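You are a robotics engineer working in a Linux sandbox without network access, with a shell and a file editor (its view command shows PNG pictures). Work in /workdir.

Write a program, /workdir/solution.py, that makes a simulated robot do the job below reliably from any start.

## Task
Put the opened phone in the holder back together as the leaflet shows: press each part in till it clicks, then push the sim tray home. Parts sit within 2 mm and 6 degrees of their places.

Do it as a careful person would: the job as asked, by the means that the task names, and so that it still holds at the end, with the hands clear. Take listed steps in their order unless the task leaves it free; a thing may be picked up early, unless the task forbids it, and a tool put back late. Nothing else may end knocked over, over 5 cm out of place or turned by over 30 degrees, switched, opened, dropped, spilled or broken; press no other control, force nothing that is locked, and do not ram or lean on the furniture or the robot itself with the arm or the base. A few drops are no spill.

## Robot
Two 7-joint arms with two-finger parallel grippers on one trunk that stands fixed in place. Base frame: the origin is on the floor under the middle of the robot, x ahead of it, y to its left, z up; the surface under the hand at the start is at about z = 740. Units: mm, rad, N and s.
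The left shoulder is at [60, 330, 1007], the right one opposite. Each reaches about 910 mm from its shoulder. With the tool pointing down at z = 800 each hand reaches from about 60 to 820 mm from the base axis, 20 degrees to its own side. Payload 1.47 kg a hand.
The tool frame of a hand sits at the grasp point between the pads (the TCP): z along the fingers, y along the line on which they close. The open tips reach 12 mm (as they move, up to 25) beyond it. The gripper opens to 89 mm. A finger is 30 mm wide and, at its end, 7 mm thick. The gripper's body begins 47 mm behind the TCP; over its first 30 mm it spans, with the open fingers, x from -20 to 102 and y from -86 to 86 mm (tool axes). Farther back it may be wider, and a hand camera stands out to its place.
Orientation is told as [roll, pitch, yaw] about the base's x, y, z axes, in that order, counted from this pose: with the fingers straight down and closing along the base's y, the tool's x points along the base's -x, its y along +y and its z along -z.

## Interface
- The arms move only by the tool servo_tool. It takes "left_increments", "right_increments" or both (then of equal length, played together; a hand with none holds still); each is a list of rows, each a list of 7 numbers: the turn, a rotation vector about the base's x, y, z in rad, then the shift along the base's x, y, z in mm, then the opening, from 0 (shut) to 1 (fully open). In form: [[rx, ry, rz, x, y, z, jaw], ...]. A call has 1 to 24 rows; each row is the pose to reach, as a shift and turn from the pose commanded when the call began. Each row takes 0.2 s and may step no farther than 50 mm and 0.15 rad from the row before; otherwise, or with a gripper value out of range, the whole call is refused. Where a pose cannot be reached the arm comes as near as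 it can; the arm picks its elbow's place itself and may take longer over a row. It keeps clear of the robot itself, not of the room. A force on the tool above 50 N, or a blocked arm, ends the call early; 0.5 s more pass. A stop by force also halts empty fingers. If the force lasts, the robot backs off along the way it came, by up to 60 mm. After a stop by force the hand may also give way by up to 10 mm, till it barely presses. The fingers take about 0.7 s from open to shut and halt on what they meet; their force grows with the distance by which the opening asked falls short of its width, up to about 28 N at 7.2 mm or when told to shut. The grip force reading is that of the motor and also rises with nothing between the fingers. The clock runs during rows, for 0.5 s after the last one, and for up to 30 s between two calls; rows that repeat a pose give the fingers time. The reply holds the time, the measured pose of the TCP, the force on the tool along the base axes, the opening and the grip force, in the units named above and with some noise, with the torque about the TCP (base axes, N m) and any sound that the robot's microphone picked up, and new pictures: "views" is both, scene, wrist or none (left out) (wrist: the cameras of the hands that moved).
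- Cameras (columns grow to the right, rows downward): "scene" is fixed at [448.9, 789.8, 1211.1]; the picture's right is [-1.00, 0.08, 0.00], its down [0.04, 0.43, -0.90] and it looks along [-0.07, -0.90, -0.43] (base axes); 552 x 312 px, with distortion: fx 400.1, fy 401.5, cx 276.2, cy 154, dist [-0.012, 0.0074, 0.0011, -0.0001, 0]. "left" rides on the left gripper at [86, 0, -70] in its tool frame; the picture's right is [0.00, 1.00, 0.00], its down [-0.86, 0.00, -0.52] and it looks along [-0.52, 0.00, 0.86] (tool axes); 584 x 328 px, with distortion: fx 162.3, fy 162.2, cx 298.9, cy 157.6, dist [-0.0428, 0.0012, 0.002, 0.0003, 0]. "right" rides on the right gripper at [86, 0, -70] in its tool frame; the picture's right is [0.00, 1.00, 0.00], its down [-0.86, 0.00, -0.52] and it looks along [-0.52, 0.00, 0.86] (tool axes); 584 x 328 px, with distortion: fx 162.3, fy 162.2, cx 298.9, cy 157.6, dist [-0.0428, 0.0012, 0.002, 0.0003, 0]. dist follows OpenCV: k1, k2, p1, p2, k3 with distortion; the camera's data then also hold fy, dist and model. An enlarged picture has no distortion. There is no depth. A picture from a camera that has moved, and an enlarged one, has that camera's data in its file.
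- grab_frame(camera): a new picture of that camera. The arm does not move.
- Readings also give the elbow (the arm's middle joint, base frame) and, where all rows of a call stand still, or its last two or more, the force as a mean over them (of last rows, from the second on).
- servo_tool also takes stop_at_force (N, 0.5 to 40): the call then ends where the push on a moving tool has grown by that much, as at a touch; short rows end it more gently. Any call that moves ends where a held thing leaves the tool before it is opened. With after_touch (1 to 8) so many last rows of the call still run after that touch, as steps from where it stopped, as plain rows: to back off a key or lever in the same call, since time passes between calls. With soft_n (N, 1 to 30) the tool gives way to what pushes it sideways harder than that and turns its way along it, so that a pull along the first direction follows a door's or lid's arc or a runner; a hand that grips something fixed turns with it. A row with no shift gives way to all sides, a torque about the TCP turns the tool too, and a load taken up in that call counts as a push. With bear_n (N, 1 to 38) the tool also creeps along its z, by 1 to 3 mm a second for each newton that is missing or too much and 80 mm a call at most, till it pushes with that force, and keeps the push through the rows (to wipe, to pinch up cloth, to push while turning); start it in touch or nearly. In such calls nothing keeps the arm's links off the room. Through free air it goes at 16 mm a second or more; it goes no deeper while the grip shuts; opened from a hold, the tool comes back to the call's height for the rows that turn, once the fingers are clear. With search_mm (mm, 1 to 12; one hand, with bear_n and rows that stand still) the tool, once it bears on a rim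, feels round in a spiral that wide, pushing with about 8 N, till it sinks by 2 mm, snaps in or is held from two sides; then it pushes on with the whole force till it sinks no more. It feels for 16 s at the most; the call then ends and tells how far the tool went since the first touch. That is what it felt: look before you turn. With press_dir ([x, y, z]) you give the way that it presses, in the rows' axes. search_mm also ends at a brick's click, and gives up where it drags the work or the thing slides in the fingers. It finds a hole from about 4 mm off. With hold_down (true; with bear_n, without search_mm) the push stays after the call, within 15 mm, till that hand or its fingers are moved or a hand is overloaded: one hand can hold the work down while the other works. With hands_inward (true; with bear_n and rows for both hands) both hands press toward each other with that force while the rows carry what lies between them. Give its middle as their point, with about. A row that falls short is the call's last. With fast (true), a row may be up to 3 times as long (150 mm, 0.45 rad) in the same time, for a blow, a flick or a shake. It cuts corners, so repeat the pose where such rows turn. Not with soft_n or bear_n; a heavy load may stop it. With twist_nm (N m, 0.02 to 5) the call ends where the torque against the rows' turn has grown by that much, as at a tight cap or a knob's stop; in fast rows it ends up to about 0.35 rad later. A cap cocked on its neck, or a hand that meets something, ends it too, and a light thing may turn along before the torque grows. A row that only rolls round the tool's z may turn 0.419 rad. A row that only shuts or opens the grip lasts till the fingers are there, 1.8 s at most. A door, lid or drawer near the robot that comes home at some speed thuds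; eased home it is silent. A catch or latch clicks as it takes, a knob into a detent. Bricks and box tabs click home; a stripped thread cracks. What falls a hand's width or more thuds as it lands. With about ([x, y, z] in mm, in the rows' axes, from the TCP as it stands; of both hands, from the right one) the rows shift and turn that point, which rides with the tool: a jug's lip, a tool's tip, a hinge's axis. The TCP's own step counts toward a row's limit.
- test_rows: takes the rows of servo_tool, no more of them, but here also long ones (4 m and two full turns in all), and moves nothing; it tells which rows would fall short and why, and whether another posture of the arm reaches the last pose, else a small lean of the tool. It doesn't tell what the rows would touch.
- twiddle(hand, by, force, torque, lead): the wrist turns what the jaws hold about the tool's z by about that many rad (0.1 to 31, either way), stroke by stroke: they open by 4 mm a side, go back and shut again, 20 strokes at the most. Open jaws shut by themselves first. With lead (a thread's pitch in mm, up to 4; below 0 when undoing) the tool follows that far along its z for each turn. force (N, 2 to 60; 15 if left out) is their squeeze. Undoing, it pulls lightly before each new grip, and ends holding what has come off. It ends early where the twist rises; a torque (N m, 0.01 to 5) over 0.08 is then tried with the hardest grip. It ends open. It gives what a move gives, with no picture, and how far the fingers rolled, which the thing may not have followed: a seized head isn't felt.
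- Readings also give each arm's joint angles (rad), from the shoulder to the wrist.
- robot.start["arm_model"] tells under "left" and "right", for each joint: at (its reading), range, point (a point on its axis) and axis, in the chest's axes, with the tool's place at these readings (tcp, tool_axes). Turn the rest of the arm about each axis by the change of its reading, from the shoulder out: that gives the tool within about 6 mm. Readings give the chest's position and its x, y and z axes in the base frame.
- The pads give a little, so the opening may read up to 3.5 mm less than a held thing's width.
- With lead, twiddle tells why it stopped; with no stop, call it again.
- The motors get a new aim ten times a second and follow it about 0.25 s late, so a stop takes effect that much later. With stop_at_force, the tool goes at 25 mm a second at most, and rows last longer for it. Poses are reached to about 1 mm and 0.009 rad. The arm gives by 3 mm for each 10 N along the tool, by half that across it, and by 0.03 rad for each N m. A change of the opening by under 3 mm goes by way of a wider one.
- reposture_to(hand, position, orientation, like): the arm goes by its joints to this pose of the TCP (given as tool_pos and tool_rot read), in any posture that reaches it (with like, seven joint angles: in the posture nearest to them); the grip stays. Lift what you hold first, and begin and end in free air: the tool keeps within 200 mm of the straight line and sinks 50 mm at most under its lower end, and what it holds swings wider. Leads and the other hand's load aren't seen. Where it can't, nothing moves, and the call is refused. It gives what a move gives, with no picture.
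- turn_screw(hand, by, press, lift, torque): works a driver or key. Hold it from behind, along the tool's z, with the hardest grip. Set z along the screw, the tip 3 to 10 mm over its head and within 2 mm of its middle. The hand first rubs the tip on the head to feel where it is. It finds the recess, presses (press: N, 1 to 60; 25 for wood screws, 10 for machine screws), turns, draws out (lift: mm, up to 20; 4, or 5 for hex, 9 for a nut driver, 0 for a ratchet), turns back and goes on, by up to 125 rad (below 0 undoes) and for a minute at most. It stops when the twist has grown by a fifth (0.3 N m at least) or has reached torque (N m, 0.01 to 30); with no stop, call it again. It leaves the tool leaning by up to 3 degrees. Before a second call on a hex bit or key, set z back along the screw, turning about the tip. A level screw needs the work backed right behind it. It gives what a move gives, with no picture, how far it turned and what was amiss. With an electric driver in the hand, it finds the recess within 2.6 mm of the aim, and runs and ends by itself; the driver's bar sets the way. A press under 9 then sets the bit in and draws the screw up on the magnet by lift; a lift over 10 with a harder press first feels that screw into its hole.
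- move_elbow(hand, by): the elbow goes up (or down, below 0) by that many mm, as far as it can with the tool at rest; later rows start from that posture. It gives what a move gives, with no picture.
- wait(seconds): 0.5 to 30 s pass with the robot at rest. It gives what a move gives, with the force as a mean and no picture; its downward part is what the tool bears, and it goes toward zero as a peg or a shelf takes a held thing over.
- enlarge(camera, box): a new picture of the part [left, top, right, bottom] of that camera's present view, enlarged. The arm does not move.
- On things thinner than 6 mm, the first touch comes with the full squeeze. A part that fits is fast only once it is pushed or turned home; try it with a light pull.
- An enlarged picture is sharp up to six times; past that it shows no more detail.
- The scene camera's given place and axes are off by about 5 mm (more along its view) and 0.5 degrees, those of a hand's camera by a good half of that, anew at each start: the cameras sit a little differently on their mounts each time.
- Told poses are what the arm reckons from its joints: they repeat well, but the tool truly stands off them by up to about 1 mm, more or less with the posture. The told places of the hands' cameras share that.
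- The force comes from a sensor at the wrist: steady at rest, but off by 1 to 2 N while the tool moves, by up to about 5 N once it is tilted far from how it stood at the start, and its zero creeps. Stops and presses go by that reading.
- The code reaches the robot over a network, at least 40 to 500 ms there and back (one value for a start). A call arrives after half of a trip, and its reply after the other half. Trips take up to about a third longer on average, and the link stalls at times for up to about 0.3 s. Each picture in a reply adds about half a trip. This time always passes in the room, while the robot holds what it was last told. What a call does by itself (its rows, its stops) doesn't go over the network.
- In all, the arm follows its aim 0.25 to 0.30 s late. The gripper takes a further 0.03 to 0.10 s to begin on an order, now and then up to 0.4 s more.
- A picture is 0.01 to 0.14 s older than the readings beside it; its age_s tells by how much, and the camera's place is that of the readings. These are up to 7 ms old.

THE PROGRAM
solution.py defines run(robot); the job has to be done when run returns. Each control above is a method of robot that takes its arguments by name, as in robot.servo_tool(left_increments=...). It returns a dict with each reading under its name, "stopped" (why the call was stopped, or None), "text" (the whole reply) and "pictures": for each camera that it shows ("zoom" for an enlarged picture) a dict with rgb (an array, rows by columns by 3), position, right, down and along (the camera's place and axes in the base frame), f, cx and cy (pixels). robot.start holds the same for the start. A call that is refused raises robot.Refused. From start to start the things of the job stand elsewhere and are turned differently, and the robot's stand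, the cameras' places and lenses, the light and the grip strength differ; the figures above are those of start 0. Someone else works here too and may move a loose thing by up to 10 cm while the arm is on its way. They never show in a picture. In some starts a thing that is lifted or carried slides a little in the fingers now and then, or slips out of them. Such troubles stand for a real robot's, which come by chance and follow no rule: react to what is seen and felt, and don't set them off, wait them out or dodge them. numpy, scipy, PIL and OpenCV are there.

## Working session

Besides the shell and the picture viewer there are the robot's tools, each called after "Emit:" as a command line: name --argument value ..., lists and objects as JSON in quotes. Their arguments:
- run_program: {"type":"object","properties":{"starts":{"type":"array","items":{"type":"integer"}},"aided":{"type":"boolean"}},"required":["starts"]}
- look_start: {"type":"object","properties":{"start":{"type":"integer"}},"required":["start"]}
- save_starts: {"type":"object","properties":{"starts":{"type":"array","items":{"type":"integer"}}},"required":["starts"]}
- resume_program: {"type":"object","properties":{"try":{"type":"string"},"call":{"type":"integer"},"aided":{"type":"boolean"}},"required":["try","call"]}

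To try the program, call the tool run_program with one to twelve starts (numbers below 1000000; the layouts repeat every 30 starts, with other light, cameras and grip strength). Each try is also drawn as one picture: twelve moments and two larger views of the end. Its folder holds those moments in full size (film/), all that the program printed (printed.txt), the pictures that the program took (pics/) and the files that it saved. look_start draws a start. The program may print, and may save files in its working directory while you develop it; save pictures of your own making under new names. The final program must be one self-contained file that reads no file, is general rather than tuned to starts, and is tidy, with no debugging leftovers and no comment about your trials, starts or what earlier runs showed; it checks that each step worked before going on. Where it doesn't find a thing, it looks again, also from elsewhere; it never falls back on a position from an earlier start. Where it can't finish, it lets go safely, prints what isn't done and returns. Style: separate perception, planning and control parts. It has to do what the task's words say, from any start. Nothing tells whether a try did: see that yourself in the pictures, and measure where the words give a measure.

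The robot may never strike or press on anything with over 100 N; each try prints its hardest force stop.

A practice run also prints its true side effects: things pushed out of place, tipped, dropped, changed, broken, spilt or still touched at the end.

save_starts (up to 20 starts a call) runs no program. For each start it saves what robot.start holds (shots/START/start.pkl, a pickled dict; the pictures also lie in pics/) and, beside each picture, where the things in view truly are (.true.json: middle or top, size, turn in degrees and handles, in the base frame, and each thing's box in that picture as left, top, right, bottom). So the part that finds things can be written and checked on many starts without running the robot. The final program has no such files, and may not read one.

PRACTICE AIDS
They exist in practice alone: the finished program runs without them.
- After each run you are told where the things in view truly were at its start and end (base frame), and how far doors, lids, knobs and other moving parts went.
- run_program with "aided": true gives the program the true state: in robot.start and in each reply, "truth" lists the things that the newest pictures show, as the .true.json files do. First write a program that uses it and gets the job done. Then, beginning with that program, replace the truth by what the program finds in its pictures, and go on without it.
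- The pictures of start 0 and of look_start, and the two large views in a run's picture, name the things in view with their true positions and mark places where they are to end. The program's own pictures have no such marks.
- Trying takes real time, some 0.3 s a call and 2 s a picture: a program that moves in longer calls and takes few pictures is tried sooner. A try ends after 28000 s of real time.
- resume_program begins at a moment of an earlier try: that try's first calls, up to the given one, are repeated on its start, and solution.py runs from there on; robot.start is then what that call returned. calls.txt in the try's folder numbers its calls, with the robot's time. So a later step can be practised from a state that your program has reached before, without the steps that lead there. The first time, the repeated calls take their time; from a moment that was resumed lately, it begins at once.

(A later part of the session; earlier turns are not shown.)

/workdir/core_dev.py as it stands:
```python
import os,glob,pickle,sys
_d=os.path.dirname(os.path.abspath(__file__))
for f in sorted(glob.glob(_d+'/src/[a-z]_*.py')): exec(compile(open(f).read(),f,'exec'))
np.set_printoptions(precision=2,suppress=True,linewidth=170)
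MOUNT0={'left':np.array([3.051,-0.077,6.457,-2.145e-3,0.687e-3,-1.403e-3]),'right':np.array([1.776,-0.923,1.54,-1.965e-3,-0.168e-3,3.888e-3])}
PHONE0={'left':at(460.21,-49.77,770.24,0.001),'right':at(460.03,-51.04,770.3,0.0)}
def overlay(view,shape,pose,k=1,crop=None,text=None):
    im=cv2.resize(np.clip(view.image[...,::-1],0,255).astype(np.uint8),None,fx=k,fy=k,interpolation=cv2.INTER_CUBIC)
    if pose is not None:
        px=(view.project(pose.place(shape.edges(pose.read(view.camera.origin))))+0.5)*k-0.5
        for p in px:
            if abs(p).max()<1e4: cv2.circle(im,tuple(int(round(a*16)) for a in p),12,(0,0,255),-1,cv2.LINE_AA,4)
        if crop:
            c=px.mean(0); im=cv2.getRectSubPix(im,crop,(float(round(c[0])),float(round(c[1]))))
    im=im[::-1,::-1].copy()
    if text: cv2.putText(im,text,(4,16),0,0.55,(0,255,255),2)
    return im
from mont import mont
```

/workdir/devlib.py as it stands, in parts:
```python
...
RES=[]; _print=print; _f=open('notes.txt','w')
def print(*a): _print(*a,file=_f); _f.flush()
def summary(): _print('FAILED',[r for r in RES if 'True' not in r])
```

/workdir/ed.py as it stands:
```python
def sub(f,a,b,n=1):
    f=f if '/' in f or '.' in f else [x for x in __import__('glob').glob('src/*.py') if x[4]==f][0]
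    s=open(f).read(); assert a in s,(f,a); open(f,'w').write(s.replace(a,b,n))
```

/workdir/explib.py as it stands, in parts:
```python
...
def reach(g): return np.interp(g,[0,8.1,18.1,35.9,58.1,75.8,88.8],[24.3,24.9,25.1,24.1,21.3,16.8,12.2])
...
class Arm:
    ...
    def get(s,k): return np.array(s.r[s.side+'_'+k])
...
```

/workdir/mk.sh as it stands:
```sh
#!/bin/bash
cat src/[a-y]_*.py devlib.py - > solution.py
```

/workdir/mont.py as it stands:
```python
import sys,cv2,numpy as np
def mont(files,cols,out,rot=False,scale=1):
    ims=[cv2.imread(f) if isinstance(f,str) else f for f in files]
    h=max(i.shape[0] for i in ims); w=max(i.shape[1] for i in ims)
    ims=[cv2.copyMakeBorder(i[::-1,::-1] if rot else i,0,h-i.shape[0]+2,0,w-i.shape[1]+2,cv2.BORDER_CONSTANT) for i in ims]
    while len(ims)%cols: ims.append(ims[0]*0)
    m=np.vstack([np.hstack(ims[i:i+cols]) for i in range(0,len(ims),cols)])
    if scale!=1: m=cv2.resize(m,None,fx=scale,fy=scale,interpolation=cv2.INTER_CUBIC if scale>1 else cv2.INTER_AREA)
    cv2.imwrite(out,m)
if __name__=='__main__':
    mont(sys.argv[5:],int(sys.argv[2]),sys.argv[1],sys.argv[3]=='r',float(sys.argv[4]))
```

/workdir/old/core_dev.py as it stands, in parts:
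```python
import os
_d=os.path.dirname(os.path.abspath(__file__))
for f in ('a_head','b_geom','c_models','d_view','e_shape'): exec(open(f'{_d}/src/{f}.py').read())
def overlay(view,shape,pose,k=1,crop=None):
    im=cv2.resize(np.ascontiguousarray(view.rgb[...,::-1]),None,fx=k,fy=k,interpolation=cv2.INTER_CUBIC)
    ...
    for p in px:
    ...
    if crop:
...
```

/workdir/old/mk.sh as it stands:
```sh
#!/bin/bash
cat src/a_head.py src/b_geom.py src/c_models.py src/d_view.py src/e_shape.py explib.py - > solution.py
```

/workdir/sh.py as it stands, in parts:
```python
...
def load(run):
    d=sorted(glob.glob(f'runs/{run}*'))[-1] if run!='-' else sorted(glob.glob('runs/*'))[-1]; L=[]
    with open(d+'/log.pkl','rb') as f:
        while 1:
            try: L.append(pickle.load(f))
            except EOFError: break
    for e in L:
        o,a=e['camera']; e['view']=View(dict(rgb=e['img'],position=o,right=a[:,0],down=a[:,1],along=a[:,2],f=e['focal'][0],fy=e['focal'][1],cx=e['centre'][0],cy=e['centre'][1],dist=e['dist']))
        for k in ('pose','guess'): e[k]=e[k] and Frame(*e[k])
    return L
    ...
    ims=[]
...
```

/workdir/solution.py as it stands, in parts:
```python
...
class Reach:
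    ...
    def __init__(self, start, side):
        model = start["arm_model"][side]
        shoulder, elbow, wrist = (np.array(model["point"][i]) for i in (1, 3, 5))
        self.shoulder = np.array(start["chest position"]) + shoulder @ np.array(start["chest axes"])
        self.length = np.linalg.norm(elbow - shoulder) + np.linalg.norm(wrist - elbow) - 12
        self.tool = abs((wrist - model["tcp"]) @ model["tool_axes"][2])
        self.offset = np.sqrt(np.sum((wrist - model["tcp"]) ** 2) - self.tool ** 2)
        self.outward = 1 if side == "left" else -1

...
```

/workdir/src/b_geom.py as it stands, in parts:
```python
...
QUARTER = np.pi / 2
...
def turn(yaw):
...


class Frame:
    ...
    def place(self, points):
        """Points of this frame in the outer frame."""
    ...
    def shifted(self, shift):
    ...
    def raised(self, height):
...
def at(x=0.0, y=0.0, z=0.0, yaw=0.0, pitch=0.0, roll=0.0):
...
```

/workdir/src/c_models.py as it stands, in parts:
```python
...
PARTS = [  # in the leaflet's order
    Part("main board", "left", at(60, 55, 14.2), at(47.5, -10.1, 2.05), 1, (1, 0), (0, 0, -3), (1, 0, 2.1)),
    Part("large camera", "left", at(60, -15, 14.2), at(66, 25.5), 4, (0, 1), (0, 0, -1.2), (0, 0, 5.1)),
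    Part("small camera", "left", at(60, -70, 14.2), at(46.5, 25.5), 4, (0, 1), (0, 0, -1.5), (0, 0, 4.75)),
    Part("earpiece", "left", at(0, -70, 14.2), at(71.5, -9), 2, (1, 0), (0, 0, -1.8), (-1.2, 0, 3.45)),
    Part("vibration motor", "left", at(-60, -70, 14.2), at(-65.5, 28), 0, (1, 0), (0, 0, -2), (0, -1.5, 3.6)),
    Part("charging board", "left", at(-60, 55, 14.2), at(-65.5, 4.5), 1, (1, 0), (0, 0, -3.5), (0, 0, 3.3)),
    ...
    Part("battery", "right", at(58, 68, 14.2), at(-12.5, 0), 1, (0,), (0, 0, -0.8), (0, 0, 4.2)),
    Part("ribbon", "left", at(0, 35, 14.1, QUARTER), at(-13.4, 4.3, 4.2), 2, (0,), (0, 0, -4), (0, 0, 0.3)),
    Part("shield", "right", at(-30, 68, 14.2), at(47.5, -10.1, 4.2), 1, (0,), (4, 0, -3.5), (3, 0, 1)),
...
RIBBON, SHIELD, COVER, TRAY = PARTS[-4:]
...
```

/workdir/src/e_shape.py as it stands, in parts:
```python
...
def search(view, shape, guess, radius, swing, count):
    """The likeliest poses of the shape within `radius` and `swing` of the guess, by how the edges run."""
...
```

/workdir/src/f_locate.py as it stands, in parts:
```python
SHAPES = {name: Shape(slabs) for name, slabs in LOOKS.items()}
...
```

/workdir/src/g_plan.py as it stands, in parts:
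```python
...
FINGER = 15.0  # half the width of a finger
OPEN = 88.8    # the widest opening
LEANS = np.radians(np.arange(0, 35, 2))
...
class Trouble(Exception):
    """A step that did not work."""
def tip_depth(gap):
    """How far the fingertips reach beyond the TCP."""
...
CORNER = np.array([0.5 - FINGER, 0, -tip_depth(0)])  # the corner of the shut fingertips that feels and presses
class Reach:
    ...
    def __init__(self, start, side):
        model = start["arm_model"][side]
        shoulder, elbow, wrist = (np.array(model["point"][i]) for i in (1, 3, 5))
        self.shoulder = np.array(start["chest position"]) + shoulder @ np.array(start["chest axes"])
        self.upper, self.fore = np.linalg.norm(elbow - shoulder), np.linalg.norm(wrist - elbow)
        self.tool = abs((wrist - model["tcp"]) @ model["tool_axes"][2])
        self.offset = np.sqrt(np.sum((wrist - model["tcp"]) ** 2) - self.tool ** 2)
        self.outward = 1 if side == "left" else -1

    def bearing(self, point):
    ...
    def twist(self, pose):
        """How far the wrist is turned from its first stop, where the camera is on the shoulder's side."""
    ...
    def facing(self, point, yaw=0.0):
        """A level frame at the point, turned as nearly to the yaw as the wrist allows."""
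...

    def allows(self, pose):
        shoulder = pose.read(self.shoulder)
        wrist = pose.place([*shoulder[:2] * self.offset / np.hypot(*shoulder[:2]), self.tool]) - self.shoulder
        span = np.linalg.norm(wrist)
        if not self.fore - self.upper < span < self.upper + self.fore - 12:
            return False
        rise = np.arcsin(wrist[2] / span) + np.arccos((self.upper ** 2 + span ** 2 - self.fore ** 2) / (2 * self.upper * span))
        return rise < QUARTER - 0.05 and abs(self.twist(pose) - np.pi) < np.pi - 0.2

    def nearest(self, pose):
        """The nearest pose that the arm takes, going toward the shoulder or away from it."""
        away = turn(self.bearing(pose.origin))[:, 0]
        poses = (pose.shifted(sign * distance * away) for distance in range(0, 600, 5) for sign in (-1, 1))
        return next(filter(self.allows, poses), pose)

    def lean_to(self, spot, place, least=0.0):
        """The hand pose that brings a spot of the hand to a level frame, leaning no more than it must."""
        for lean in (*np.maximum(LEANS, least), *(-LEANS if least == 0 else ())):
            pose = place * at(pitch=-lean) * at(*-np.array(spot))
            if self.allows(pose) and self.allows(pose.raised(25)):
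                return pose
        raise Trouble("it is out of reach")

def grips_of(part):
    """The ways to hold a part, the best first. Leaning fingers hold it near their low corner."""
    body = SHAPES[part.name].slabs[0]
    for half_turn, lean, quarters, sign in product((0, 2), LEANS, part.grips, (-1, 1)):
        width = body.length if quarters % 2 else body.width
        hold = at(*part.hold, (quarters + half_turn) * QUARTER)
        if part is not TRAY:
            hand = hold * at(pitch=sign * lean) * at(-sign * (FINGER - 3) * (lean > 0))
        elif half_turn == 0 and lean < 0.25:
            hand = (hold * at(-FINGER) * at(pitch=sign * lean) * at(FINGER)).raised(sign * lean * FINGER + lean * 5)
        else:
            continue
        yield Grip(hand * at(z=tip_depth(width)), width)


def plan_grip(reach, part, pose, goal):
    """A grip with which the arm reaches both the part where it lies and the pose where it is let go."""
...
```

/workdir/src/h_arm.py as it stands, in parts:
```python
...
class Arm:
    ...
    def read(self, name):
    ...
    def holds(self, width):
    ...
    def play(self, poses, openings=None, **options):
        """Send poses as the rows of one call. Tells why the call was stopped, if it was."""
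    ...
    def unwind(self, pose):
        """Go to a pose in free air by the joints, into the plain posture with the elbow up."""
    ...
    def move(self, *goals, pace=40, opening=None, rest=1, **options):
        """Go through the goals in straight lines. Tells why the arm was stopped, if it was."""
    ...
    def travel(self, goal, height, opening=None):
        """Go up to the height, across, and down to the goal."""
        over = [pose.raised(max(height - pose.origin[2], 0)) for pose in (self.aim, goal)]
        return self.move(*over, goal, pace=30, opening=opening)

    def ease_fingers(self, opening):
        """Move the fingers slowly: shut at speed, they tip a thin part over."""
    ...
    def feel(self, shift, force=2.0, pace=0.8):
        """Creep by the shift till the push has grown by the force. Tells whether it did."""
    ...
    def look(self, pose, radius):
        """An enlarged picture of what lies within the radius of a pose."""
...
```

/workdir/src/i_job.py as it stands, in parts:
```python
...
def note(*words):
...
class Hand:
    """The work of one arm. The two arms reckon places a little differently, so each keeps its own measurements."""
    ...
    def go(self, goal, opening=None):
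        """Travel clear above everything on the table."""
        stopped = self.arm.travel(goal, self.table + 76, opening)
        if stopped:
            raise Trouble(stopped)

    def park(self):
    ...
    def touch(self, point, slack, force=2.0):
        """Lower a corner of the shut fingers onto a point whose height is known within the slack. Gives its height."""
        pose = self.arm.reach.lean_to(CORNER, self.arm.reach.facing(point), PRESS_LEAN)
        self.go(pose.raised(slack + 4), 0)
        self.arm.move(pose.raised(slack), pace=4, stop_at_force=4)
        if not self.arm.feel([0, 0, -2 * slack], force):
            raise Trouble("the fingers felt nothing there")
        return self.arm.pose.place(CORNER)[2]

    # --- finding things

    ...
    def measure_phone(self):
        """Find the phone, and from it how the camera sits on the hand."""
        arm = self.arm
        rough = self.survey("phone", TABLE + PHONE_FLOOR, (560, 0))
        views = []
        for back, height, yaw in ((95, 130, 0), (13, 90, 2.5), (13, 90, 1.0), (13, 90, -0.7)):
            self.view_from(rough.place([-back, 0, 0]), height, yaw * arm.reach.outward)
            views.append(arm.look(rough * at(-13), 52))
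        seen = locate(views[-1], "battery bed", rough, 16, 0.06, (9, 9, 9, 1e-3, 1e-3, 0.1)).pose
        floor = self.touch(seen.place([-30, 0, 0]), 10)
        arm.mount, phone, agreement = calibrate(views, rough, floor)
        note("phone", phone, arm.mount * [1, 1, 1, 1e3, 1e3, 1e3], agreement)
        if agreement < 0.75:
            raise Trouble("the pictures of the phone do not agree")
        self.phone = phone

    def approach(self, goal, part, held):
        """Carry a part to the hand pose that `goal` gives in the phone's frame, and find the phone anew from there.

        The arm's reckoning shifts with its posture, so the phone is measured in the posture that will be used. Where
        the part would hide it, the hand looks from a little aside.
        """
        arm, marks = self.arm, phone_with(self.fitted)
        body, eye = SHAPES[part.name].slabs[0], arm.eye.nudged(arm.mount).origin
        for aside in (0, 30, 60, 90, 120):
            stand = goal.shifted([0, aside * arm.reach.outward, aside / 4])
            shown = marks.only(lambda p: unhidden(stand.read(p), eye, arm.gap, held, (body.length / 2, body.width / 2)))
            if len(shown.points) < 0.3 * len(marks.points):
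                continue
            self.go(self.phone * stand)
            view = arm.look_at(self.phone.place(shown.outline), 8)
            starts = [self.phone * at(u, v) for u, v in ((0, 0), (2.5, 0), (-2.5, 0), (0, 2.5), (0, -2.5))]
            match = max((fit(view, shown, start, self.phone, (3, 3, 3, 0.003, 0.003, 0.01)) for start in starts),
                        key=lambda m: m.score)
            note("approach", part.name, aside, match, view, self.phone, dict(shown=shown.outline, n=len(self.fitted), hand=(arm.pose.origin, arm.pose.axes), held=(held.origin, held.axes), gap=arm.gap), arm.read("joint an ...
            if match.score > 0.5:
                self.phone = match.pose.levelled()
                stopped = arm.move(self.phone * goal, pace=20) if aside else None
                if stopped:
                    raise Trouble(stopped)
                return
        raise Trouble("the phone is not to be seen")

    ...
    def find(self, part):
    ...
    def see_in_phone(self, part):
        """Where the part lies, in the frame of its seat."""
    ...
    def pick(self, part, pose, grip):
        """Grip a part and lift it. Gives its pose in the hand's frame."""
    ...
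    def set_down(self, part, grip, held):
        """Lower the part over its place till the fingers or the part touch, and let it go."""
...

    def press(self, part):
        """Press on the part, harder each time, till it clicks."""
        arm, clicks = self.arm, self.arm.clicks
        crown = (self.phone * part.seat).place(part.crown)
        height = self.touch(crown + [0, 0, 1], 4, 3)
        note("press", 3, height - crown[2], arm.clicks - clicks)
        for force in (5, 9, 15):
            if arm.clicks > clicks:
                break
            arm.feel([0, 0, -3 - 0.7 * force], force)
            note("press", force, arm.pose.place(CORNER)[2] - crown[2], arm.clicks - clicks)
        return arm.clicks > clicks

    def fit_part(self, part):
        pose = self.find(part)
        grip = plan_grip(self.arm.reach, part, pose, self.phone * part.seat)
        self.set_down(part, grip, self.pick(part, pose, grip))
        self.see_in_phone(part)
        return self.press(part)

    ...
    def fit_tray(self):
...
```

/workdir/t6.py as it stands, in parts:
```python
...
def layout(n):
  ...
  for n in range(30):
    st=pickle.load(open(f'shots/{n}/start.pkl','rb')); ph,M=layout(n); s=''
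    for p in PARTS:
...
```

```bash
cd /workdir && python3 - <<'E'
from ed import sub
s=open('src/g_plan.py').read()
a=s.index('    def allows'); b=s.index('def grips_of')
s=s[:a]+'''    def allows(self, pose):
        x, y, z = pose.read(self.shoulder)
        span = np.hypot(z - self.tool, np.hypot(x, y) - self.offset)
        return span < self.length and abs(self.twist(pose) - np.pi) < np.pi - 0.2

    def nearest(self, pose):
        """The pose, moved toward the shoulder if it is out of reach, or away from it if the arm would be cramped."""
        away = turn(self.bearing(pose.origin))[:, 0]
        pose = pose.shifted(away * max(450 - (pose.origin - self.shoulder) @ away, 0))
        return next(filter(self.allows, (pose.shifted(-back * away) for back in range(0, 400, 5))), pose)

    def lean_to(self, spot, place, least=0.0):
        """The hand pose that brings a spot of the hand to a level frame, leaning outward no more than it must."""
        for lean in np.maximum(LEANS, least):
            pose = place * at(pitch=-lean) * at(*-np.array(spot))
            if self.allows(pose) and self.allows(pose.raised(25)):
                return pose
        raise Trouble("it is out of reach")


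'''+s[b:]
s=s.replace("        self.upper, self.fore = np.linalg.norm(elbow - shoulder), np.linalg.norm(wrist - elbow)\n","        self.length = np.linalg.norm(elbow - shoulder) + np.linalg.norm(wrist - elbow) - 12\n")
open('src/g_plan.py','w').write(s)
sub('t6.py',"    st=pickle.load(open(f'shots/{n}/start.pkl','rb')); ph,M=layout(n); s=''","""    st=pickle.load(open(f'shots/{n}/start.pkl','rb')); s=''
    try: ph,M=layout(n)
    except KeyError: continue""")
sub('i','''arm.read("joint angles")[:2])''','''arm.read("joint angles")[:3])''')
E
python3 t6.py | sed 's/\. / /g; s/\.\]/]/g; s/  */ /g'
```

```text
 0 [460 -50] L [431 200] 10 R [ 450 -327] 21 1/0 0/0 0/0 1/0 1/0 1/0 1/0 2/0 0/0 0/0 0/0 3/0 
 1 [ 610 -100] L [531 129] 3 R [ 574 -326] 20 0/-12 0/-10 0/-6 0/-16 1/0 1/0 1/0 2/0 0/0 0/0 0/0 3/0 
 2 [610 -50] L [546 168] 5 R [ 542 -284] 7 1/4 0/2 0/0 0/-10 1/0 1/0 1/0 2/0 0/0 2/0 2/0 3/0 
 3 [510 -50] L [556 167] -15 R [ 465 -283] 13 1/0 1/0 1/0 1/0 1/0 1/0 1/0 2/0 0/0 2/0 0/0 3/0 
 4 [ 560 -100] L [624 109] 1 R [ 617 -303] 1 1/0 0/0 0/0 0/-6 1/0 1/0 1/0 2/0 0/0 2/0 2/0 3/0 
 5 [510 -50] L [604 186] -29 R [ 556 -289] -21 1/0 0/0 1/0 1/0 1/0 1/0 1/0 0/0 0/0 0/0 0/0 3/0 
 6 [510 -50] L [584 157] 3 R [ 530 -312] 31 1/0 0/0 0/0 1/0 1/0 1/0 1/0 0/0 0/0 0/0 0/0 3/0 
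 8 [560 -50] L [556 170] -26 R [ 613 -317] -9 1/0 1/0 1/0 1/0 1/0 1/0 1/0 0/0 0/0 0/0 2/0 3/0 
 9 [ 560 -150] L [613 113] 27 R [ 600 -352] 15 0/-10 0/-8 0/2 0/-16 1/0 1/0 1/0 2/0 0/0 0/0 0/0 3/0 
10 [560 -50] L [516 144] 10 R [ 581 -259] -1 1/0 0/0 0/0 1/0 1/0 1/0 1/0 0/0 0/0 0/0 2/0 3/0 
11 [560 -50] L [600 159] -29 R [ 640 -247] 3 1/0 1/0 1/0 1/0 1/0 1/0 1/0 2/0 0/0 2/0 2/0 3/0 
12 [ 660 -100] L [686 148] -22 R [ 686 -330] 5 2/24 2/22 2/16 2/30 1/0 1/0 1/0 2/0 0/-8 2/0 2/0 3/0 
14 [510 50] L [486 273] 29 R [ 563 -181] 13 1/0 0/0 0/0 1/0 1/0 1/0 1/0 2/0 0/0 0/2 2/0 3/0 
16 [560 -50] L [522 192] 35 R [ 585 -265] 13 1/0 0/0 0/0 1/0 1/0 1/0 1/0 2/0 0/0 2/0 0/0 3/0 
17 [510 -50] L [560 174] -27 R [ 525 -298] 12 1/0 1/0 1/0 1/0 1/0 1/0 1/0 2/0 0/0 2/0 0/0 3/0 
18 [ 560 -150] L [626 54] -13 R [ 589 -376] 7 1/12 0/-8 0/2 0/-16 1/0 1/0 1/0 2/0 0/0 2/0 0/0 3/0 
20 [460 -50] L [374 193] 1 R [ 459 -300] -25 1/0 0/0 0/0 1/0 1/0 1/0 1/0 0/0 0/0 0/0 0/0 3/0 
21 [610 50] L [627 277] -22 R [ 646 -222] 18 1/0 0/0 1/0 1/0 1/0 1/0 1/0 2/0 0/0 2/0 0/0 3/0 
22 [ 560 -150] L [565 61] -28 R [ 591 -399] -9 1/12 1/8 1/-2 1/18 1/0 1/0 1/0 2/0 0/0 2/0 2/0 3/0 
23 [ 610 -150] L [541 89] 10 R [ 596 -404] 19 0/-22 0/-18 0/-14 0/-28 1/0 1/0 1/0 0/0 0/-6 0/0 0/0 3/0 
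24 [560 50] L [547 313] 6 R [ 539 -150] -9 1/0 1/0 0/0 1/0 1/0 1/0 1/0 0/0 0/0 0/0 0/0 3/0 
25 [460 -50] L [389 184] -9 R [ 435 -297] -17 1/0 0/0 0/0 1/0 1/0 1/0 1/0 0/0 0/0 0/0 0/0 3/0 
26 [ 560 -100] L [608 108] -13 R [ 535 -357] -21 1/0 1/0 0/0 0/-6 1/0 1/0 1/0 0/0 0/0 0/0 0/0 3/0 
27 [660 50] L [682 290] -19 R [ 646 -189] -23 1/0 0/-4 1/0 1/16 1/0 1/0 1/0 0/0 0/0 0/-14 0/0 3/8 
28 [ 460 -150] L [482 82] 3 R [ 426 -415] -25 1/0 0/0 0/0 1/0 1/0 1/0 1/0 0/0 0/0 0/0 2/0 3/0 
29 [610 -50] L [561 191] 27 R [ 604 -300] 9 1/4 0/2 0/0 0/-10 1/0 1/0 1/0 2/0 0/0 2/0 0/2 3/0 
```

```bash
cd /workdir && cat > tail_flat.py <<'E'
def flat_try(h,part,spot,width,lean,force,bear,squeeze):
    a=h.arm; d=tip_depth(width)
    hand=spot*at(pitch=lean)*at(-FINGER*(lean>0),0,d)
    a.move(hand.raised(25),pace=25,opening=width+6,rest=3)
    a.move(hand.raised(4),pace=5,stop_at_force=4)
    t=a.feel([0,0,-10],force)
    z0=a.pose.place([FINGER,0,-tip_depth(a.gap)])[2]
    if bear:
        ops=[*np.linspace(a.opening,width-squeeze,13)[1:]]+[width-squeeze]*2; a.opening=width-squeeze
        a.play([a.aim]*14,[max(o,0) for o in ops],bear_n=bear,press_dir=[0,0,-1]); a.aim=a.pose
    else: a.ease_fingers(max(width-squeeze,0))
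    g1,f1,z1,w=a.gap,a.read('grip_force'),a.pose.place([FINGER,0,-tip_depth(a.gap)])[2],a.read('wrist_force')
    st=a.move(a.aim.raised(4),a.aim.raised(15),pace=5,rest=3)
    ok=a.holds(width)
    note('FLAT',part.name,'lean',round(np.degrees(lean)),'F',force,'bear',bear,'sq',squeeze,'| z0',z0,'dz',z1-z0,'gap',g1,f1,w,'->',a.gap,a.read('grip_force'),'OK' if ok else 'no')
    if ok: a.feel([0,0,-20],1.5,2)
    a.ease_fingers(width+6); a.move(a.aim.raised(25),pace=10)
def run(robot):
    H={s:Hand(robot,s,[]) for s in ('left','right')}
    for h in H.values(): h.arm.unwind(h.rest); note('rest',h.arm.read('joint angles'),h.arm.pose)
    for side,names,ys in (('left',('main board','charging board','ribbon'),(400,330,260)),('right',('shield','sim tray'),(-400,-330))):
        h=H[side]; a=h.arm; h.measure_phone()
        for name,y in zip(names,ys):
            part=[p for p in PARTS if p.name==name][0]
            pose=h.find(part); grip=plan_grip(a.reach,part,pose,pose); held=h.pick(part,pose,grip)
            note('joints',a.read('joint angles'))
            hand=at(650,y,h.table+tip_depth(grip.width),np.pi)
            h.go(hand.raised(8)); a.feel([0,0,-14],1.5); z=a.pose.origin[2]-tip_depth(a.gap)
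            spot=at(*(a.pose*held).origin[:2],z,np.pi)
            a.ease_fingers(grip.width+6); a.move(a.aim.raised(25),pace=10)
            for lean,force,bear,sq in ((0,2,0,4),(0,2,10,4),(35,2,0,4),(60,2,0,4),(60,5,0,8),(72,2,0,4)):
                flat_try(h,part,spot,grip.width,np.radians(lean),force,bear,sq)
            h.go(spot.raised(70))
        h.park()
E
./mk.sh < tail_flat.py && python3 -c "import solution"; rm -f notes.txt
```

```text
(no output)
```

Emit:
run_program --starts '[0]' --aided true

```text
start 0: the program ran to its end; ended at 874 s after 348 calls; force stops 0; side effects: none; picture: runs/029_start0/film.png
truly, at the start (base frame, mm): loaded sim tray middle [342.0, -291.0, 755.0], turned -69.0 degrees; green main board middle [481.0, 265.0, 755.0], turned -80.0 degrees; large silver camera middle [493.0, 196.0, 757.0], turned -80.0 degrees; small gold camera middle [503.0, 142.0, 756.0], turned -80.0 degrees; black earpiece middle [444.0, 131.0, 756.0], turned -80.0 degrees; blue charging board middle [363.0, 244.0, 756.0], turned -80.0 degrees; grey loudspeaker middle [375.0, 175.0, 756.0], turned -80.0 degrees; silver phone battery middle [480.0, -243.0, 756.0], turned -69.0 degrees; orange ribbon link middle [425.0, 235.0, 754.0], turned 10.0 degrees; black board shield middle [398.0, -274.0, 755.0], turned -69.0 degrees; teal back cover middle [468.0, -376.0, 759.0], turned -69.0 degrees; blue small parts mat middle [431.0, 200.0, 747.0], turned -80.0 degrees; opened teal phone middle [460.0, -50.0, 772.0], turned -90.0 degrees; blue large parts mat middle [450.0, -327.0, 750.0], turned -69.0 degrees; phone leaflet middle [788.0, 53.0, 873.0], turned -99.0 degrees
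truly, at the end (base frame, mm): loaded sim tray middle [669.0, -329.0, 741.0], turned 180.0 degrees; green main board middle [652.0, 399.0, 741.0], turned 1.0 degrees; large silver camera middle [494.0, 196.0, 757.0], turned -80.0 degrees; small gold camera middle [504.0, 142.0, 756.0], turned -80.0 degrees; black earpiece middle [444.0, 131.0, 756.0], turned -80.0 degrees; blue charging board middle [648.0, 330.0, 742.0], turned -1.0 degrees; grey loudspeaker middle [376.0, 175.0, 756.0], turned -80.0 degrees; silver phone battery middle [480.0, -243.0, 756.0], turned -69.0 degrees; orange ribbon link middle [651.0, 261.0, 741.0], turned 89.0 degrees; black board shield middle [654.0, -392.0, 741.0], turned 90.0 degrees; teal back cover middle [469.0, -377.0, 759.0], turned -69.0 degrees; blue large parts mat middle [450.0, -327.0, 750.0], turned -69.0 degrees; blue small parts mat middle [432.0, 200.0, 747.0], turned -80.0 degrees; opened teal phone middle [460.0, -50.0, 772.0], turned -90.0 degrees
```

```bash
cd /workdir && grep -E "^(FLAT|rest|joints|phone|   !)" runs/029_start0/notes.txt | sed 's/  */ /g' | cut -c1-150
```

```text
rest [-0.44 0.15 0.2 2.04 -0.03 0.96 -2.81] [540.2 449.9 909.8 31.4]
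rest [-0.43 0.15 0.19 2.04 -0.04 0.96 -2.81] [ 540.1 -449.7 909.3 -31.11]
phone [460.18 -50. 769.91 -0.11] [ 3.34 -0.34 6.68 -2.68 -1.27 1.78] 1.00
joints [-0.02 0.16 0.17 2.41 -0.05 0.57 -1.2 ]
FLAT main board lean 0 F 2 bear 0 sq 4 | z0 740.25 dz 0.82 gap 28.90 0.3 [-0.1 -0.7 3. ] -> 28.90 0.0 no
 ! stopped in row 10 (left hand): the held thing left the tool; the commanded pose is now the measured one [ 652.9 400.9 764.9 -179.91] 30.70 0.4
FLAT main board lean 0 F 2 bear 10 sq 4 | z0 740.34 dz 0.12 gap 30.70 0.4 [-0.3 0.1 1.5] -> 28.90 0.0 no
FLAT main board lean 35 F 2 bear 0 sq 4 | z0 740.26 dz -0.11 gap 31.40 6.5 [-1.6 0.9 1.4] -> 31.40 6.0 no
 ! stopped in row 3 (left hand): the held thing left the tool; the commanded pose is now the measured one [636.9 400.1 769.9 179.93] 28.90 0.0
FLAT main board lean 60 F 2 bear 0 sq 4 | z0 740.06 dz 0.08 gap 30.30 3.0 [-2.7 2.9 1.3] -> 28.90 0.0 no
 ! stopped in row 3 (left hand): the held thing left the tool; the commanded pose is now the measured one [637.4 400. 770.3 179.84] 25.20 0.1
FLAT main board lean 60 F 5 bear 0 sq 8 | z0 740.00 dz 0.65 gap 25.50 2.2 [-2.9 3.1 3.7] -> 25.20 0.1 no
FLAT main board lean 72 F 2 bear 0 sq 4 | z0 770.18 dz -0.24 gap 29.20 0.0 [-3.1 3.2 1.4] -> 29.20 0.0 no
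joints [ 0.74 -0.18 -0.5 2.79 -0.18 0.51 -0.99]
FLAT charging board lean 0 F 2 bear 0 sq 4 | z0 740.39 dz 0.39 gap 16.30 7.8 [-0.2 -0.3 2.6] -> 16.30 7.6 no
 ! stopped in row 8 (left hand): the held thing left the tool; the commanded pose is now the measured one [ 650.5 330.8 765.4 -179.79] 18.10 0.1
FLAT charging board lean 0 F 2 bear 10 sq 4 | z0 740.29 dz -0.02 gap 18.10 0.1 [-0.5 -0.7 2.1] -> 16.30 6.2 no
FLAT charging board lean 35 F 2 bear 0 sq 4 | z0 740.12 dz -0.17 gap 17.80 9.8 [-1.6 1.3 0.5] -> 17.80 9.6 OK
FLAT charging board lean 60 F 2 bear 0 sq 4 | z0 740.10 dz -0.14 gap 18.10 13.1 [-2.6 2.3 1. ] -> 18.10 13.3 OK
FLAT charging board lean 60 F 5 bear 0 sq 8 | z0 739.91 dz -0.06 gap 18.10 24.1 [-2.7 2.3 1.1] -> 18.10 23.4 OK
FLAT charging board lean 72 F 2 bear 0 sq 4 | z0 769.08 dz 0.03 gap 14.10 0.1 [-2.9 3. 1.3] -> 14.10 0.1 no
joints [ 0.28 0.03 -0.03 2.58 0. 0.53 -1.14]
FLAT ribbon lean 0 F 2 bear 0 sq 4 | z0 740.06 dz 1.16 gap 7.80 0.0 [-0.4 0.3 3.1] -> 8.10 0.0 no
FLAT ribbon lean 0 F 2 bear 10 sq 4 | z0 740.01 dz 0.19 gap 8.10 0.0 [-1.1 0.1 9.5] -> 8.10 0.0 no
FLAT ribbon lean 35 F 2 bear 0 sq 4 | z0 740.05 dz 0.09 gap 11.50 10.0 [-1.5 1.2 0.7] -> 11.50 10.8 OK
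FLAT ribbon lean 60 F 2 bear 0 sq 4 | z0 739.86 dz 0.06 gap 11.80 11.3 [-2.6 2.7 1.3] -> 11.80 11.4 OK
FLAT ribbon lean 60 F 5 bear 0 sq 8 | z0 739.63 dz 0.19 gap 11.80 17.2 [-2.6 2.7 1.3] -> 11.80 16.9 OK
 ! stopped in row 5 (left hand): the arm was blocked (hand on something outside); the commanded pose is now the measured one [629.6 259.1 802.5 179.91
FLAT ribbon lean 72 F 2 bear 0 sq 4 | z0 771.72 dz 0.05 gap 10.00 0.1 [-3.1 3.3 1.6] -> 10.00 0.0 no
phone [460.08 -50.88 769.71 0.2 ] [ 1.51 -1.36 1.94 -2.42 1.1 1.17] 1.00
joints [-0.99 -0.14 1.19 2.68 0.24 0.52 2.77]
FLAT shield lean 0 F 2 bear 0 sq 4 | z0 740.46 dz 0.74 gap 40.30 0.4 [-0.3 0.1 3.6] -> 40.00 0.1 no
 ! stopped in row 6 (right hand): the held thing left the tool; the commanded pose is now the measured one [ 654.6 -398.2 763.3 -179.98] 45.10 0.4
FLAT shield lean 0 F 2 bear 10 sq 4 | z0 740.35 dz 0.01 gap 45.10 0.4 [-1.2 0.2 1.4] -> 40.00 0.0 no
FLAT shield lean 35 F 2 bear 0 sq 4 | z0 740.33 dz 0.09 gap 43.30 9.8 [-0.5 -0.4 2.9] -> 43.30 9.6 OK
FLAT shield lean 60 F 2 bear 0 sq 4 | z0 740.41 dz 0.06 gap 44.00 12.7 [-0.5 -0.1 0.6] -> 44.00 13.7 OK
 ! stopped in row 4 (right hand): the held thing left the tool; the commanded pose is now the measured one [ 640.2 -399.6 771.6 179.84] 35.50 0.1
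FLAT shield lean 60 F 5 bear 0 sq 8 | z0 740.17 dz 0.15 gap 44.00 27.6 [-0.9 -0.1 3.2] -> 35.50 0.1 no
FLAT shield lean 72 F 2 bear 0 sq 4 | z0 754.06 dz -0.26 gap 40.00 0.0 [-0.6 0. 0.7] -> 40.00 0.0 no
joints [-2.34 0.32 2.32 2.86 -0.46 0.55 -1.53]
FLAT sim tray lean 0 F 2 bear 0 sq 4 | z0 740.77 dz 1.07 gap 11.10 1.2 [ 0.9 -0.9 2.5] -> 10.70 0.1 no
 ! stopped in row 9 (right hand): the held thing left the tool; the commanded pose is now the measured one [ 669.8 -329.5 765.7 179.91] 15.90 0.1
 ! stopped in row 3 (right hand): the held thing left the tool; the commanded pose is now the measured one [ 669.9 -329.3 768.8 179.91] 13.70 0.8
FLAT sim tray lean 0 F 2 bear 10 sq 4 | z0 740.67 dz -0.10 gap 15.90 0.1 [-0.8 -0.4 1.6] -> 13.70 0.8 no
FLAT sim tray lean 35 F 2 bear 0 sq 4 | z0 740.66 dz -0.06 gap 14.40 10.0 [-0.4 0.2 0.1] -> 14.40 9.8 OK
FLAT sim tray lean 60 F 2 bear 0 sq 4 | z0 740.02 dz -0.03 gap 14.80 13.0 [-0.3 0.1 0.4] -> 14.80 12.8 OK
FLAT sim tray lean 60 F 5 bear 0 sq 8 | z0 740.04 dz -0.05 gap 14.80 27.8 [-0.2 0.1 0.3] -> 14.80 28.1 OK
FLAT sim tray lean 72 F 2 bear 0 sq 4 | z0 756.67 dz -0.01 gap 10.70 0.2 [-0.5 0.4 0.2] -> 10.70 0.1 no
```

```bash
cd /workdir
f(){ awk -v p="===== $2" 'index($0,p)==1{on=1;print;next} /^=====/{on=0} on' runs/$1/notes.txt | grep -v "unsteady\|^inspect\|^felt\|^before" | sed 's/  */ /g' | cut -c1-110; }; f 028_start1 ribbon; f 028_start1 shield; f 028_start1 cover; f 028_start6 ribbon;  f 028_start6 cover; f 028_start15 vibr; f 028_start15 ribbon; grep -h "in phone ribbon" runs/02[678]*/notes.txt
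```

```text
===== ribbon 442.8
grip 12.00 7.3 0
approach ribbon 0 [ 0.2 -0.4 -0.1 -0. 0. -0.1] s0.73 c0.90 [0.78 0.95] #42
in hand ribbon [-0.2 -0.2 0.3 -0.4 -0.1 -0.5] s0.79 c0.95 #43
down True [-0.1 -0.02] 4.74
in phone ribbon [ 0.1 0. 1.2 -0.7 -0.9 4.9] s0.89 c0.99 #44
 ! heard: snap 
press 3 0.69 1
 ! heard: pop None
===== shield 494.2
grip 44.00 7.7 0
approach shield 30 [ 0.1 -0.1 -0.2 -0. -0.1 -0. ] s0.75 c0.83 [ 2.79 -0.97] #47
in hand shield [ 0.3 -0.4 0.5 -1.4 -0.5 0.2] s0.83 c1.00 #48
down True [ 0.33 -0.74] 5.77
down True [-0.47 0.26] 5.77
down True [ 0.03 -0.84] 5.87
down True [0.43 0.46] 5.97
in phone shield [-0.2 -0.3 1.6 -0.1 -0.2 0.4] s0.92 c1.00 #49
 ! heard: snap 
press 3 0.53 1
===== cover 597.1
 ! heard: snap None
grip 75.20 15.5 0
approach cover 60 [ 0. 0.1 -0.4 0. -0. -0.3] s0.59 c0.69 [ 2.62 -0.85] #52
in hand cover [ 0. -0.2 -0.4 -0.5 -0. -0.4] s0.92 c0.92 #53
down True [-0.11 -0.26] 3.33
 ! heard: pop None
in phone cover [-0.1 -0. 1.2 -0.1 0.2 0.2] s0.99 c0.91 #54
press 3 1.51 0
 ! heard: snap 
press 5 0.21 1
===== ribbon 394.5
grip 12.00 4.5 0
approach ribbon 0 [ 0. 0. -0.2 -0. 0. 0. ] s0.76 c0.93 [0.79 0.54] #42
in hand ribbon [-0.2 0.7 0.1 -0.3 0.3 -0.2] s0.81 c0.86 #43
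down True [0.47 0.15] 4.74
down True [-0.33 -0.65] 4.85
down True [0.67 0.45] 4.65
down True [-0.23 -0.15] 4.65
in phone ribbon [ 0.4 -0.1 1.1 0.5 -0.7 -1.5] s0.86 c0.99 #44
 ! heard: snap 
press 3 0.75 1
===== cover 537.6
grip 74.80 8.0 0
approach cover 60 [-0.1 0.1 0.1 0. -0. -0.2] s0.59 c0.67 [-0.68 0.84] #52
in hand cover [ 0.1 -0.4 -0. -1.8 -0.1 -0.1] s0.94 c0.92 #53
 ! heard: snap 
down True [ 0.21 -0.64] 2.18
down True [0.01 0.06] 2.48
in phone cover [-0.2 -0.2 -0.1 -0.2 0.3 -0. ] s0.97 c0.90 #54
press 3 -0.01 0
press 5 -0.02 0
press 9 -0.12 0
press 15 -0.11 0
===== vibration motor 251.3
grip 9.60 15.5 0
approach vibration motor 0 [-0.2 0.1 -0.4 0. -0.1 -0. ] s0.81 c0.98 [0.52 0.51] #22
in hand vibration motor [-0.2 0.2 0.2 0.7 7.3 0. ] s0.74 c0.81 #23
down True [-0.2 0.65] 5.40
down True [ 0.6 -0.15] 5.40
down True [-0.4 -0.85] 5.10
down True [0.2 0.65] 5.30
in phone vibration motor [-4.8 -0.2 0.9 0.2 19. -2.6] s0.91 c0.85 #24
press 3 -0.68 0
press 5 -1.88 0
press 9 -2.18 0
press 15 -3.28 0
===== ribbon 406.4
grip 12.00 10.2 0
approach ribbon 0 [-0.2 -0.1 0. 0. 0. -0. ] s0.58 c0.91 [0.91 0.66] #43
in hand ribbon [ 0.2 -0. 0.6 7.5 0.5 -0.1] s0.79 c0.95 #44
down True [ 0.26 -0.13] 4.44
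in phone ribbon [ 0. 0. 1.2 0.2 -0.4 0.2] s0.88 c0.99 #45
 ! heard: snap 
press 3 0.51 1
in phone ribbon [ 0.2 -0.2  1.2  1.1 -0.6 -4.9] s0.84 c0.99 #44
in phone ribbon [ 0.1  0.1  1.1  0.7 -0.3 -1.6] s0.90 c0.99 #44
in phone ribbon [ 0.1  0.   1.2 -0.7 -0.9  4.9] s0.89 c0.99 #44
in phone ribbon [ 0.   0.   1.2  0.2 -0.4  0.2] s0.88 c0.99 #45
in phone ribbon [ 0.5  0.4  1.2 -0.1 -0.8  0.7] s0.91 c0.99 #59
in phone ribbon [ 0.4 -0.1  1.1  0.5 -0.7 -1.5] s0.86 c0.99 #44
in phone ribbon [ 0.5 -0.1  1.2  0.2 -0.4 -1.3] s0.90 c1.00 #49
```

```bash
cd /workdir && python3 sh.py 028_start1 2 1.0 "in phone ribbon" "in hand ribbon" "approach cover" "in phone shield" && cp pics/a.png pics/b.png && python3 sh.py 028_start15 3 0.7 "in phone vib" "in hand vib" "before grip vib" && python3 -c "
from mont import mont; import cv2, numpy as np
a,b=cv2.imread('pics/b.png'),cv2.imread('pics/a.png'); w=max(a.shape[1],b.shape[1])
p=lambda i:np.pad(i,((0,0),(0,w-i.shape[1]),(0,0)))
cv2.imwrite('pics/a.png',np.vstack([p(a),p(b)]))"
```

```text
(no output)
```

View /workdir/pics/a.png

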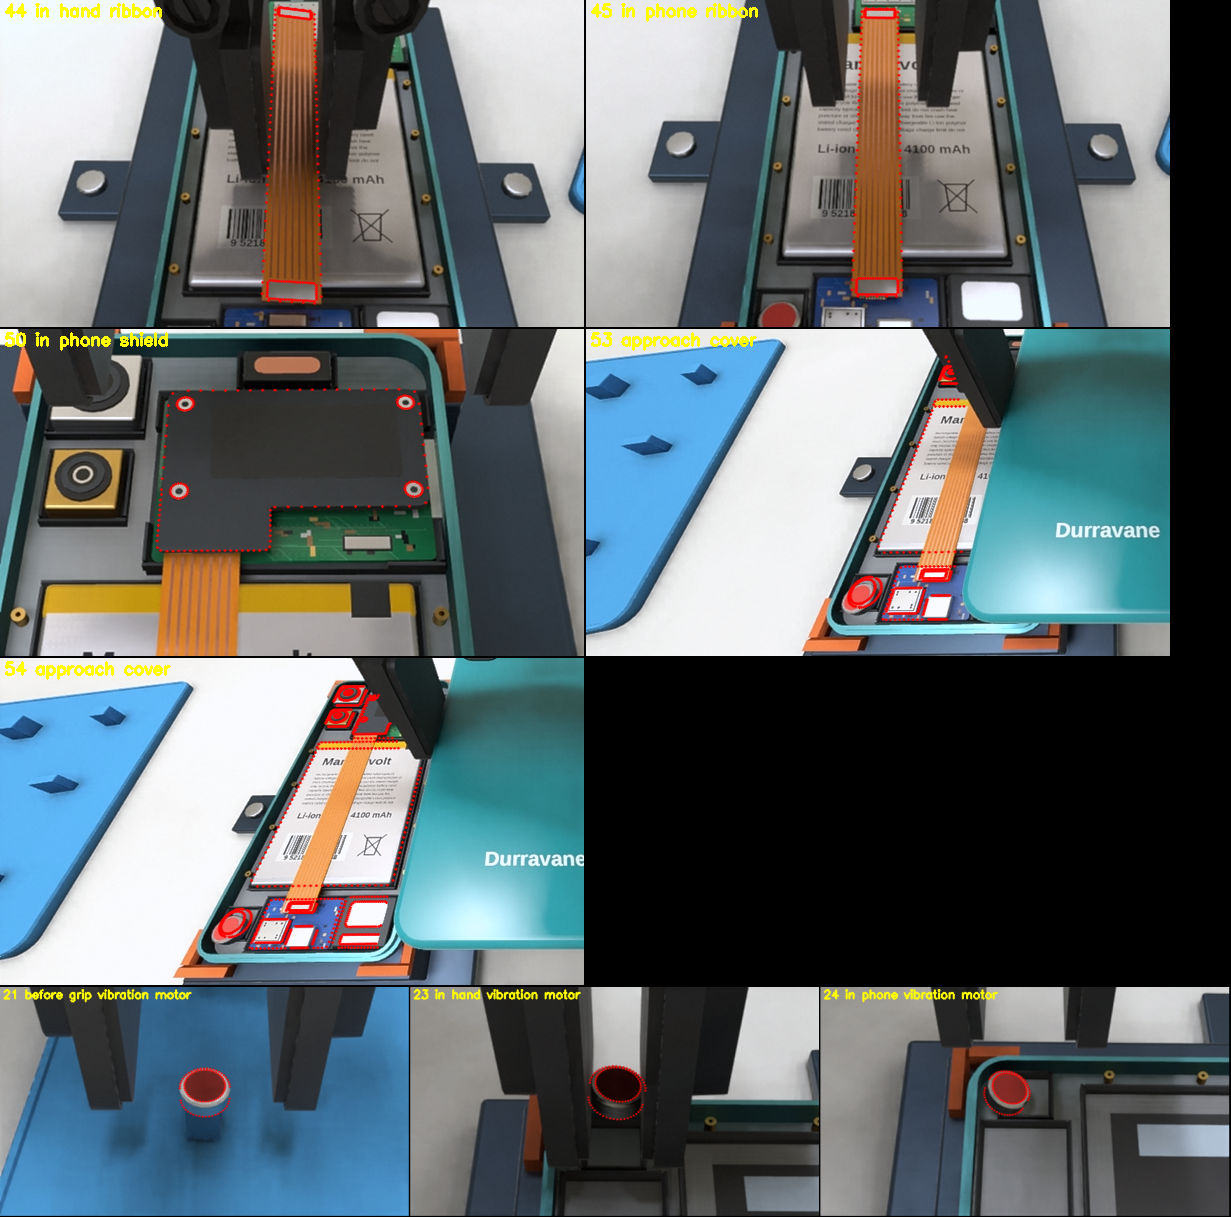

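```bash
cd /workdir && python3 - <<'E'
from ed import sub
sub('sh.py',"glob.glob(f'runs/{run}*'))[-1] if","glob.glob(f'runs/{run}') or glob.glob(f'runs/{run}*'))[-1] if")
sub('c','(0,), (0, 0, -4), (0, 0, 0.3))','(0,), (0, 0, 0.3), (0, 0, 0.3))')
sub('c','(0, 0, -2), (0, -1.5, 3.6)','(0, 0, -1.2), (0, -1.5, 3.6)')
sub('g','product((0, 2), LEANS, part.grips','product((0, 2), LEANS[LEANS > 0.5] if part is RIBBON else LEANS, part.grips')
sub('h','''        over = [pose.raised(max(height - pose.origin[2], 0)) for pose in (self.aim, goal)]
        return self.move(*over, goal, pace=30, opening=opening)''','''        over = [pose.raised(max(height - pose.origin[2], 0)) for pose in (self.aim, goal)]
        if opening is not None and opening != self.opening and over[0].origin[2] > self.aim.origin[2] + 5:
            self.move(over[0], rest=0)
        return self.move(*over, goal, pace=30 if opening is not None else 20, opening=opening)''')
sub('i','''        stopped = self.arm.travel(goal, self.table + 76, opening)''','''        stopped = self.arm.travel(goal, self.table + (76 if opening is not None else 70), opening)''')
sub('i','''        arm, clicks = self.arm, self.arm.clicks
''','''        arm = self.arm
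''')
sub('i','def press(self, part):','def press(self, part, clicks):')
sub('i','''        return arm.clicks > clicks

''','''        arm.move(arm.aim.raised(12), pace=6, rest=0)
        return arm.clicks > clicks

''')
sub('i','''        self.set_down(part, grip, self.pick(part, pose, grip))
        self.see_in_phone(part)
        return self.press(part)''','''        clicks = self.arm.clicks
        self.set_down(part, grip, self.pick(part, pose, grip))
        self.see_in_phone(part)
        return self.press(part, clicks)''')
sub('i','''        return self.arm.pose.place(CORNER)[2]

''','''        return self.arm.pose.place(CORNER)[2]

''')
E
cat >> devlib.py <<'E'
TRUE={'main board':'green main board','large camera':'large silver camera','small camera':'small gold camera','earpiece':'black earpiece','vibration motor':'motor','charging board':'blue charging board','loudspeaker':'grey loudspeaker','battery':'silver phone battery','ribbon':'orange ribbon link','shield':'black board shield','cover':'teal back cover','sim tray':'loaded sim tray'}
def truth_of(h,part):
    r=h.arm.robot.grab_frame(camera=h.arm.side)
    return [{k:t[k] for k in ('centre','yaw','tilt','foot_top_z','size')} for t in r.get('truth',[]) if TRUE[part.name] in t['name']]
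def record(h,part,where):
    for yaw,up in ((0,110),(QUARTER*h.arm.reach.outward,110)):
        h.go(h.arm.reach.lean_to((0,0,-up),h.arm.reach.facing([*where[:2],h.table],yaw)),OPEN)
        t=truth_of(h,part)
        note('dropped',part.name,h.arm.look(at(*where[:2],h.table+5),75),dict(truth=t,where=where,phone=(h.phone.origin,h.phone.axes),mat=(h.mat.origin,h.mat.axes),n=len(h.fitted)))
        if t: note('dropped',part.name,h.arm.look(at(*t[0]['centre']),SHAPES[part.name].radius+12),dict(truth=t))
    note('* TRUTH',part.name,t,'stop',where,'rest',(h.mat*part.rest).origin,'seat',(h.phone*part.seat).origin)
E
cat > tail_full.py <<'E'
def run(robot):
    fitted=[]; H={s:Hand(robot,s,fitted) for s in ('left','right')}
    for h in H.values(): h.arm.unwind(h.rest)
    H['left'].measure_phone(); H['left'].park(); H['right'].measure_phone(); cur='right'
    for p in PARTS:
        if p.side!=cur: H[cur].park(); cur=p.side
        h=H[cur]; print('=====',p.name,h.arm.reply['clock'])
        try: ok=h.fit_tray() if p is TRAY else h.fit_part(p)
        except Trouble as t:
            ok=False; print('TROUBLE',t); record(h,p,h.arm.pose.place([0,0,-24]))
        RES.append(p.name+':'+str(ok)); fitted.append(p)
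        if not ok: break
    else:
        for h in (H['right'],H['left']):
            H['right'].park()
            for f,r in ((h.mat,135),(h.phone*at(z=-20),125)):
                for yaw in (0,QUARTER*h.arm.reach.outward):
                    if robot.start['pictures']['left']['rgb'][5,5,0]%3: continue
                    h.go(h.arm.reach.lean_to((0,0,-170),h.arm.reach.facing(f.origin,yaw)),OPEN)
                    note('scene','-',h.arm.look(f,r),f)
    h.park(); summary()
E
cat > st.py <<'E'
import sys,glob,re,os
# compact per-run digest of notes: st.py RUNPREFIX [max lines per run]
for d in sorted(glob.glob(f'runs/{sys.argv[1]}*')):
    print('##',d[5:],open(d+'/printed.txt').read().strip()[-150:].replace('\n',' / ')); part=''; n=0
    for l in open(d+'/notes.txt'):
        l=l.strip()
        if l.startswith('====='): part=l[6:].rsplit(' ',1)[0]; continue
        m=re.search(r'\[([^\]]*)\] s([\d.]+) c([\d.]+)',l); show=False
        if m:
            v=[float(x) for x in m[1].split()]; s,c=float(m[2]),float(m[3])
            show=(s<.55 or c<.5 and not l.startswith('in hand')) and not (l.startswith('approach') and s>.5)
            if l.startswith('in phone'): show|=max(abs(v[0]),abs(v[1]))>1.3 or abs(v[5])>2.5 and 'motor' not in l or max(abs(v[3]),abs(v[4]))>5
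            if l.startswith('in hand'): show|=max(map(abs,v[:3]))>2 or abs(v[5])>4
            if l.startswith('approach'):
                show|=max(map(abs,v[:3]))>1.8
                j=re.findall(r'\[([^\]]*)\]',l)[1].split(); show|=float(j[1])<0.1 or abs(float(j[0]))>2
            if l.startswith(('inspect','before')): show|=max(map(abs,v[:2]))>4
        if l.startswith(('TROUBLE','RETRY','*')) or l.startswith('!') and l!='! heard: snap' or l.startswith('press') and not l.startswith(('press 3','press 5')): show=True
        if l.startswith('pushed'): show=abs(float(l.split()[1]))>.6
        if show:
            n+=1
            if n<=int((sys.argv+[8])[2]): print('  ',part[:9],'|',re.sub(r' +',' ',l).replace('; the commanded pose is now the measured one','')[:230 if l[0]=='*' else 120])
E
./mk.sh < tail_full.py && python3 -c "import solution"; rm -f notes.txt; python3 t6.py | grep -c FAIL
```

```text
0
```

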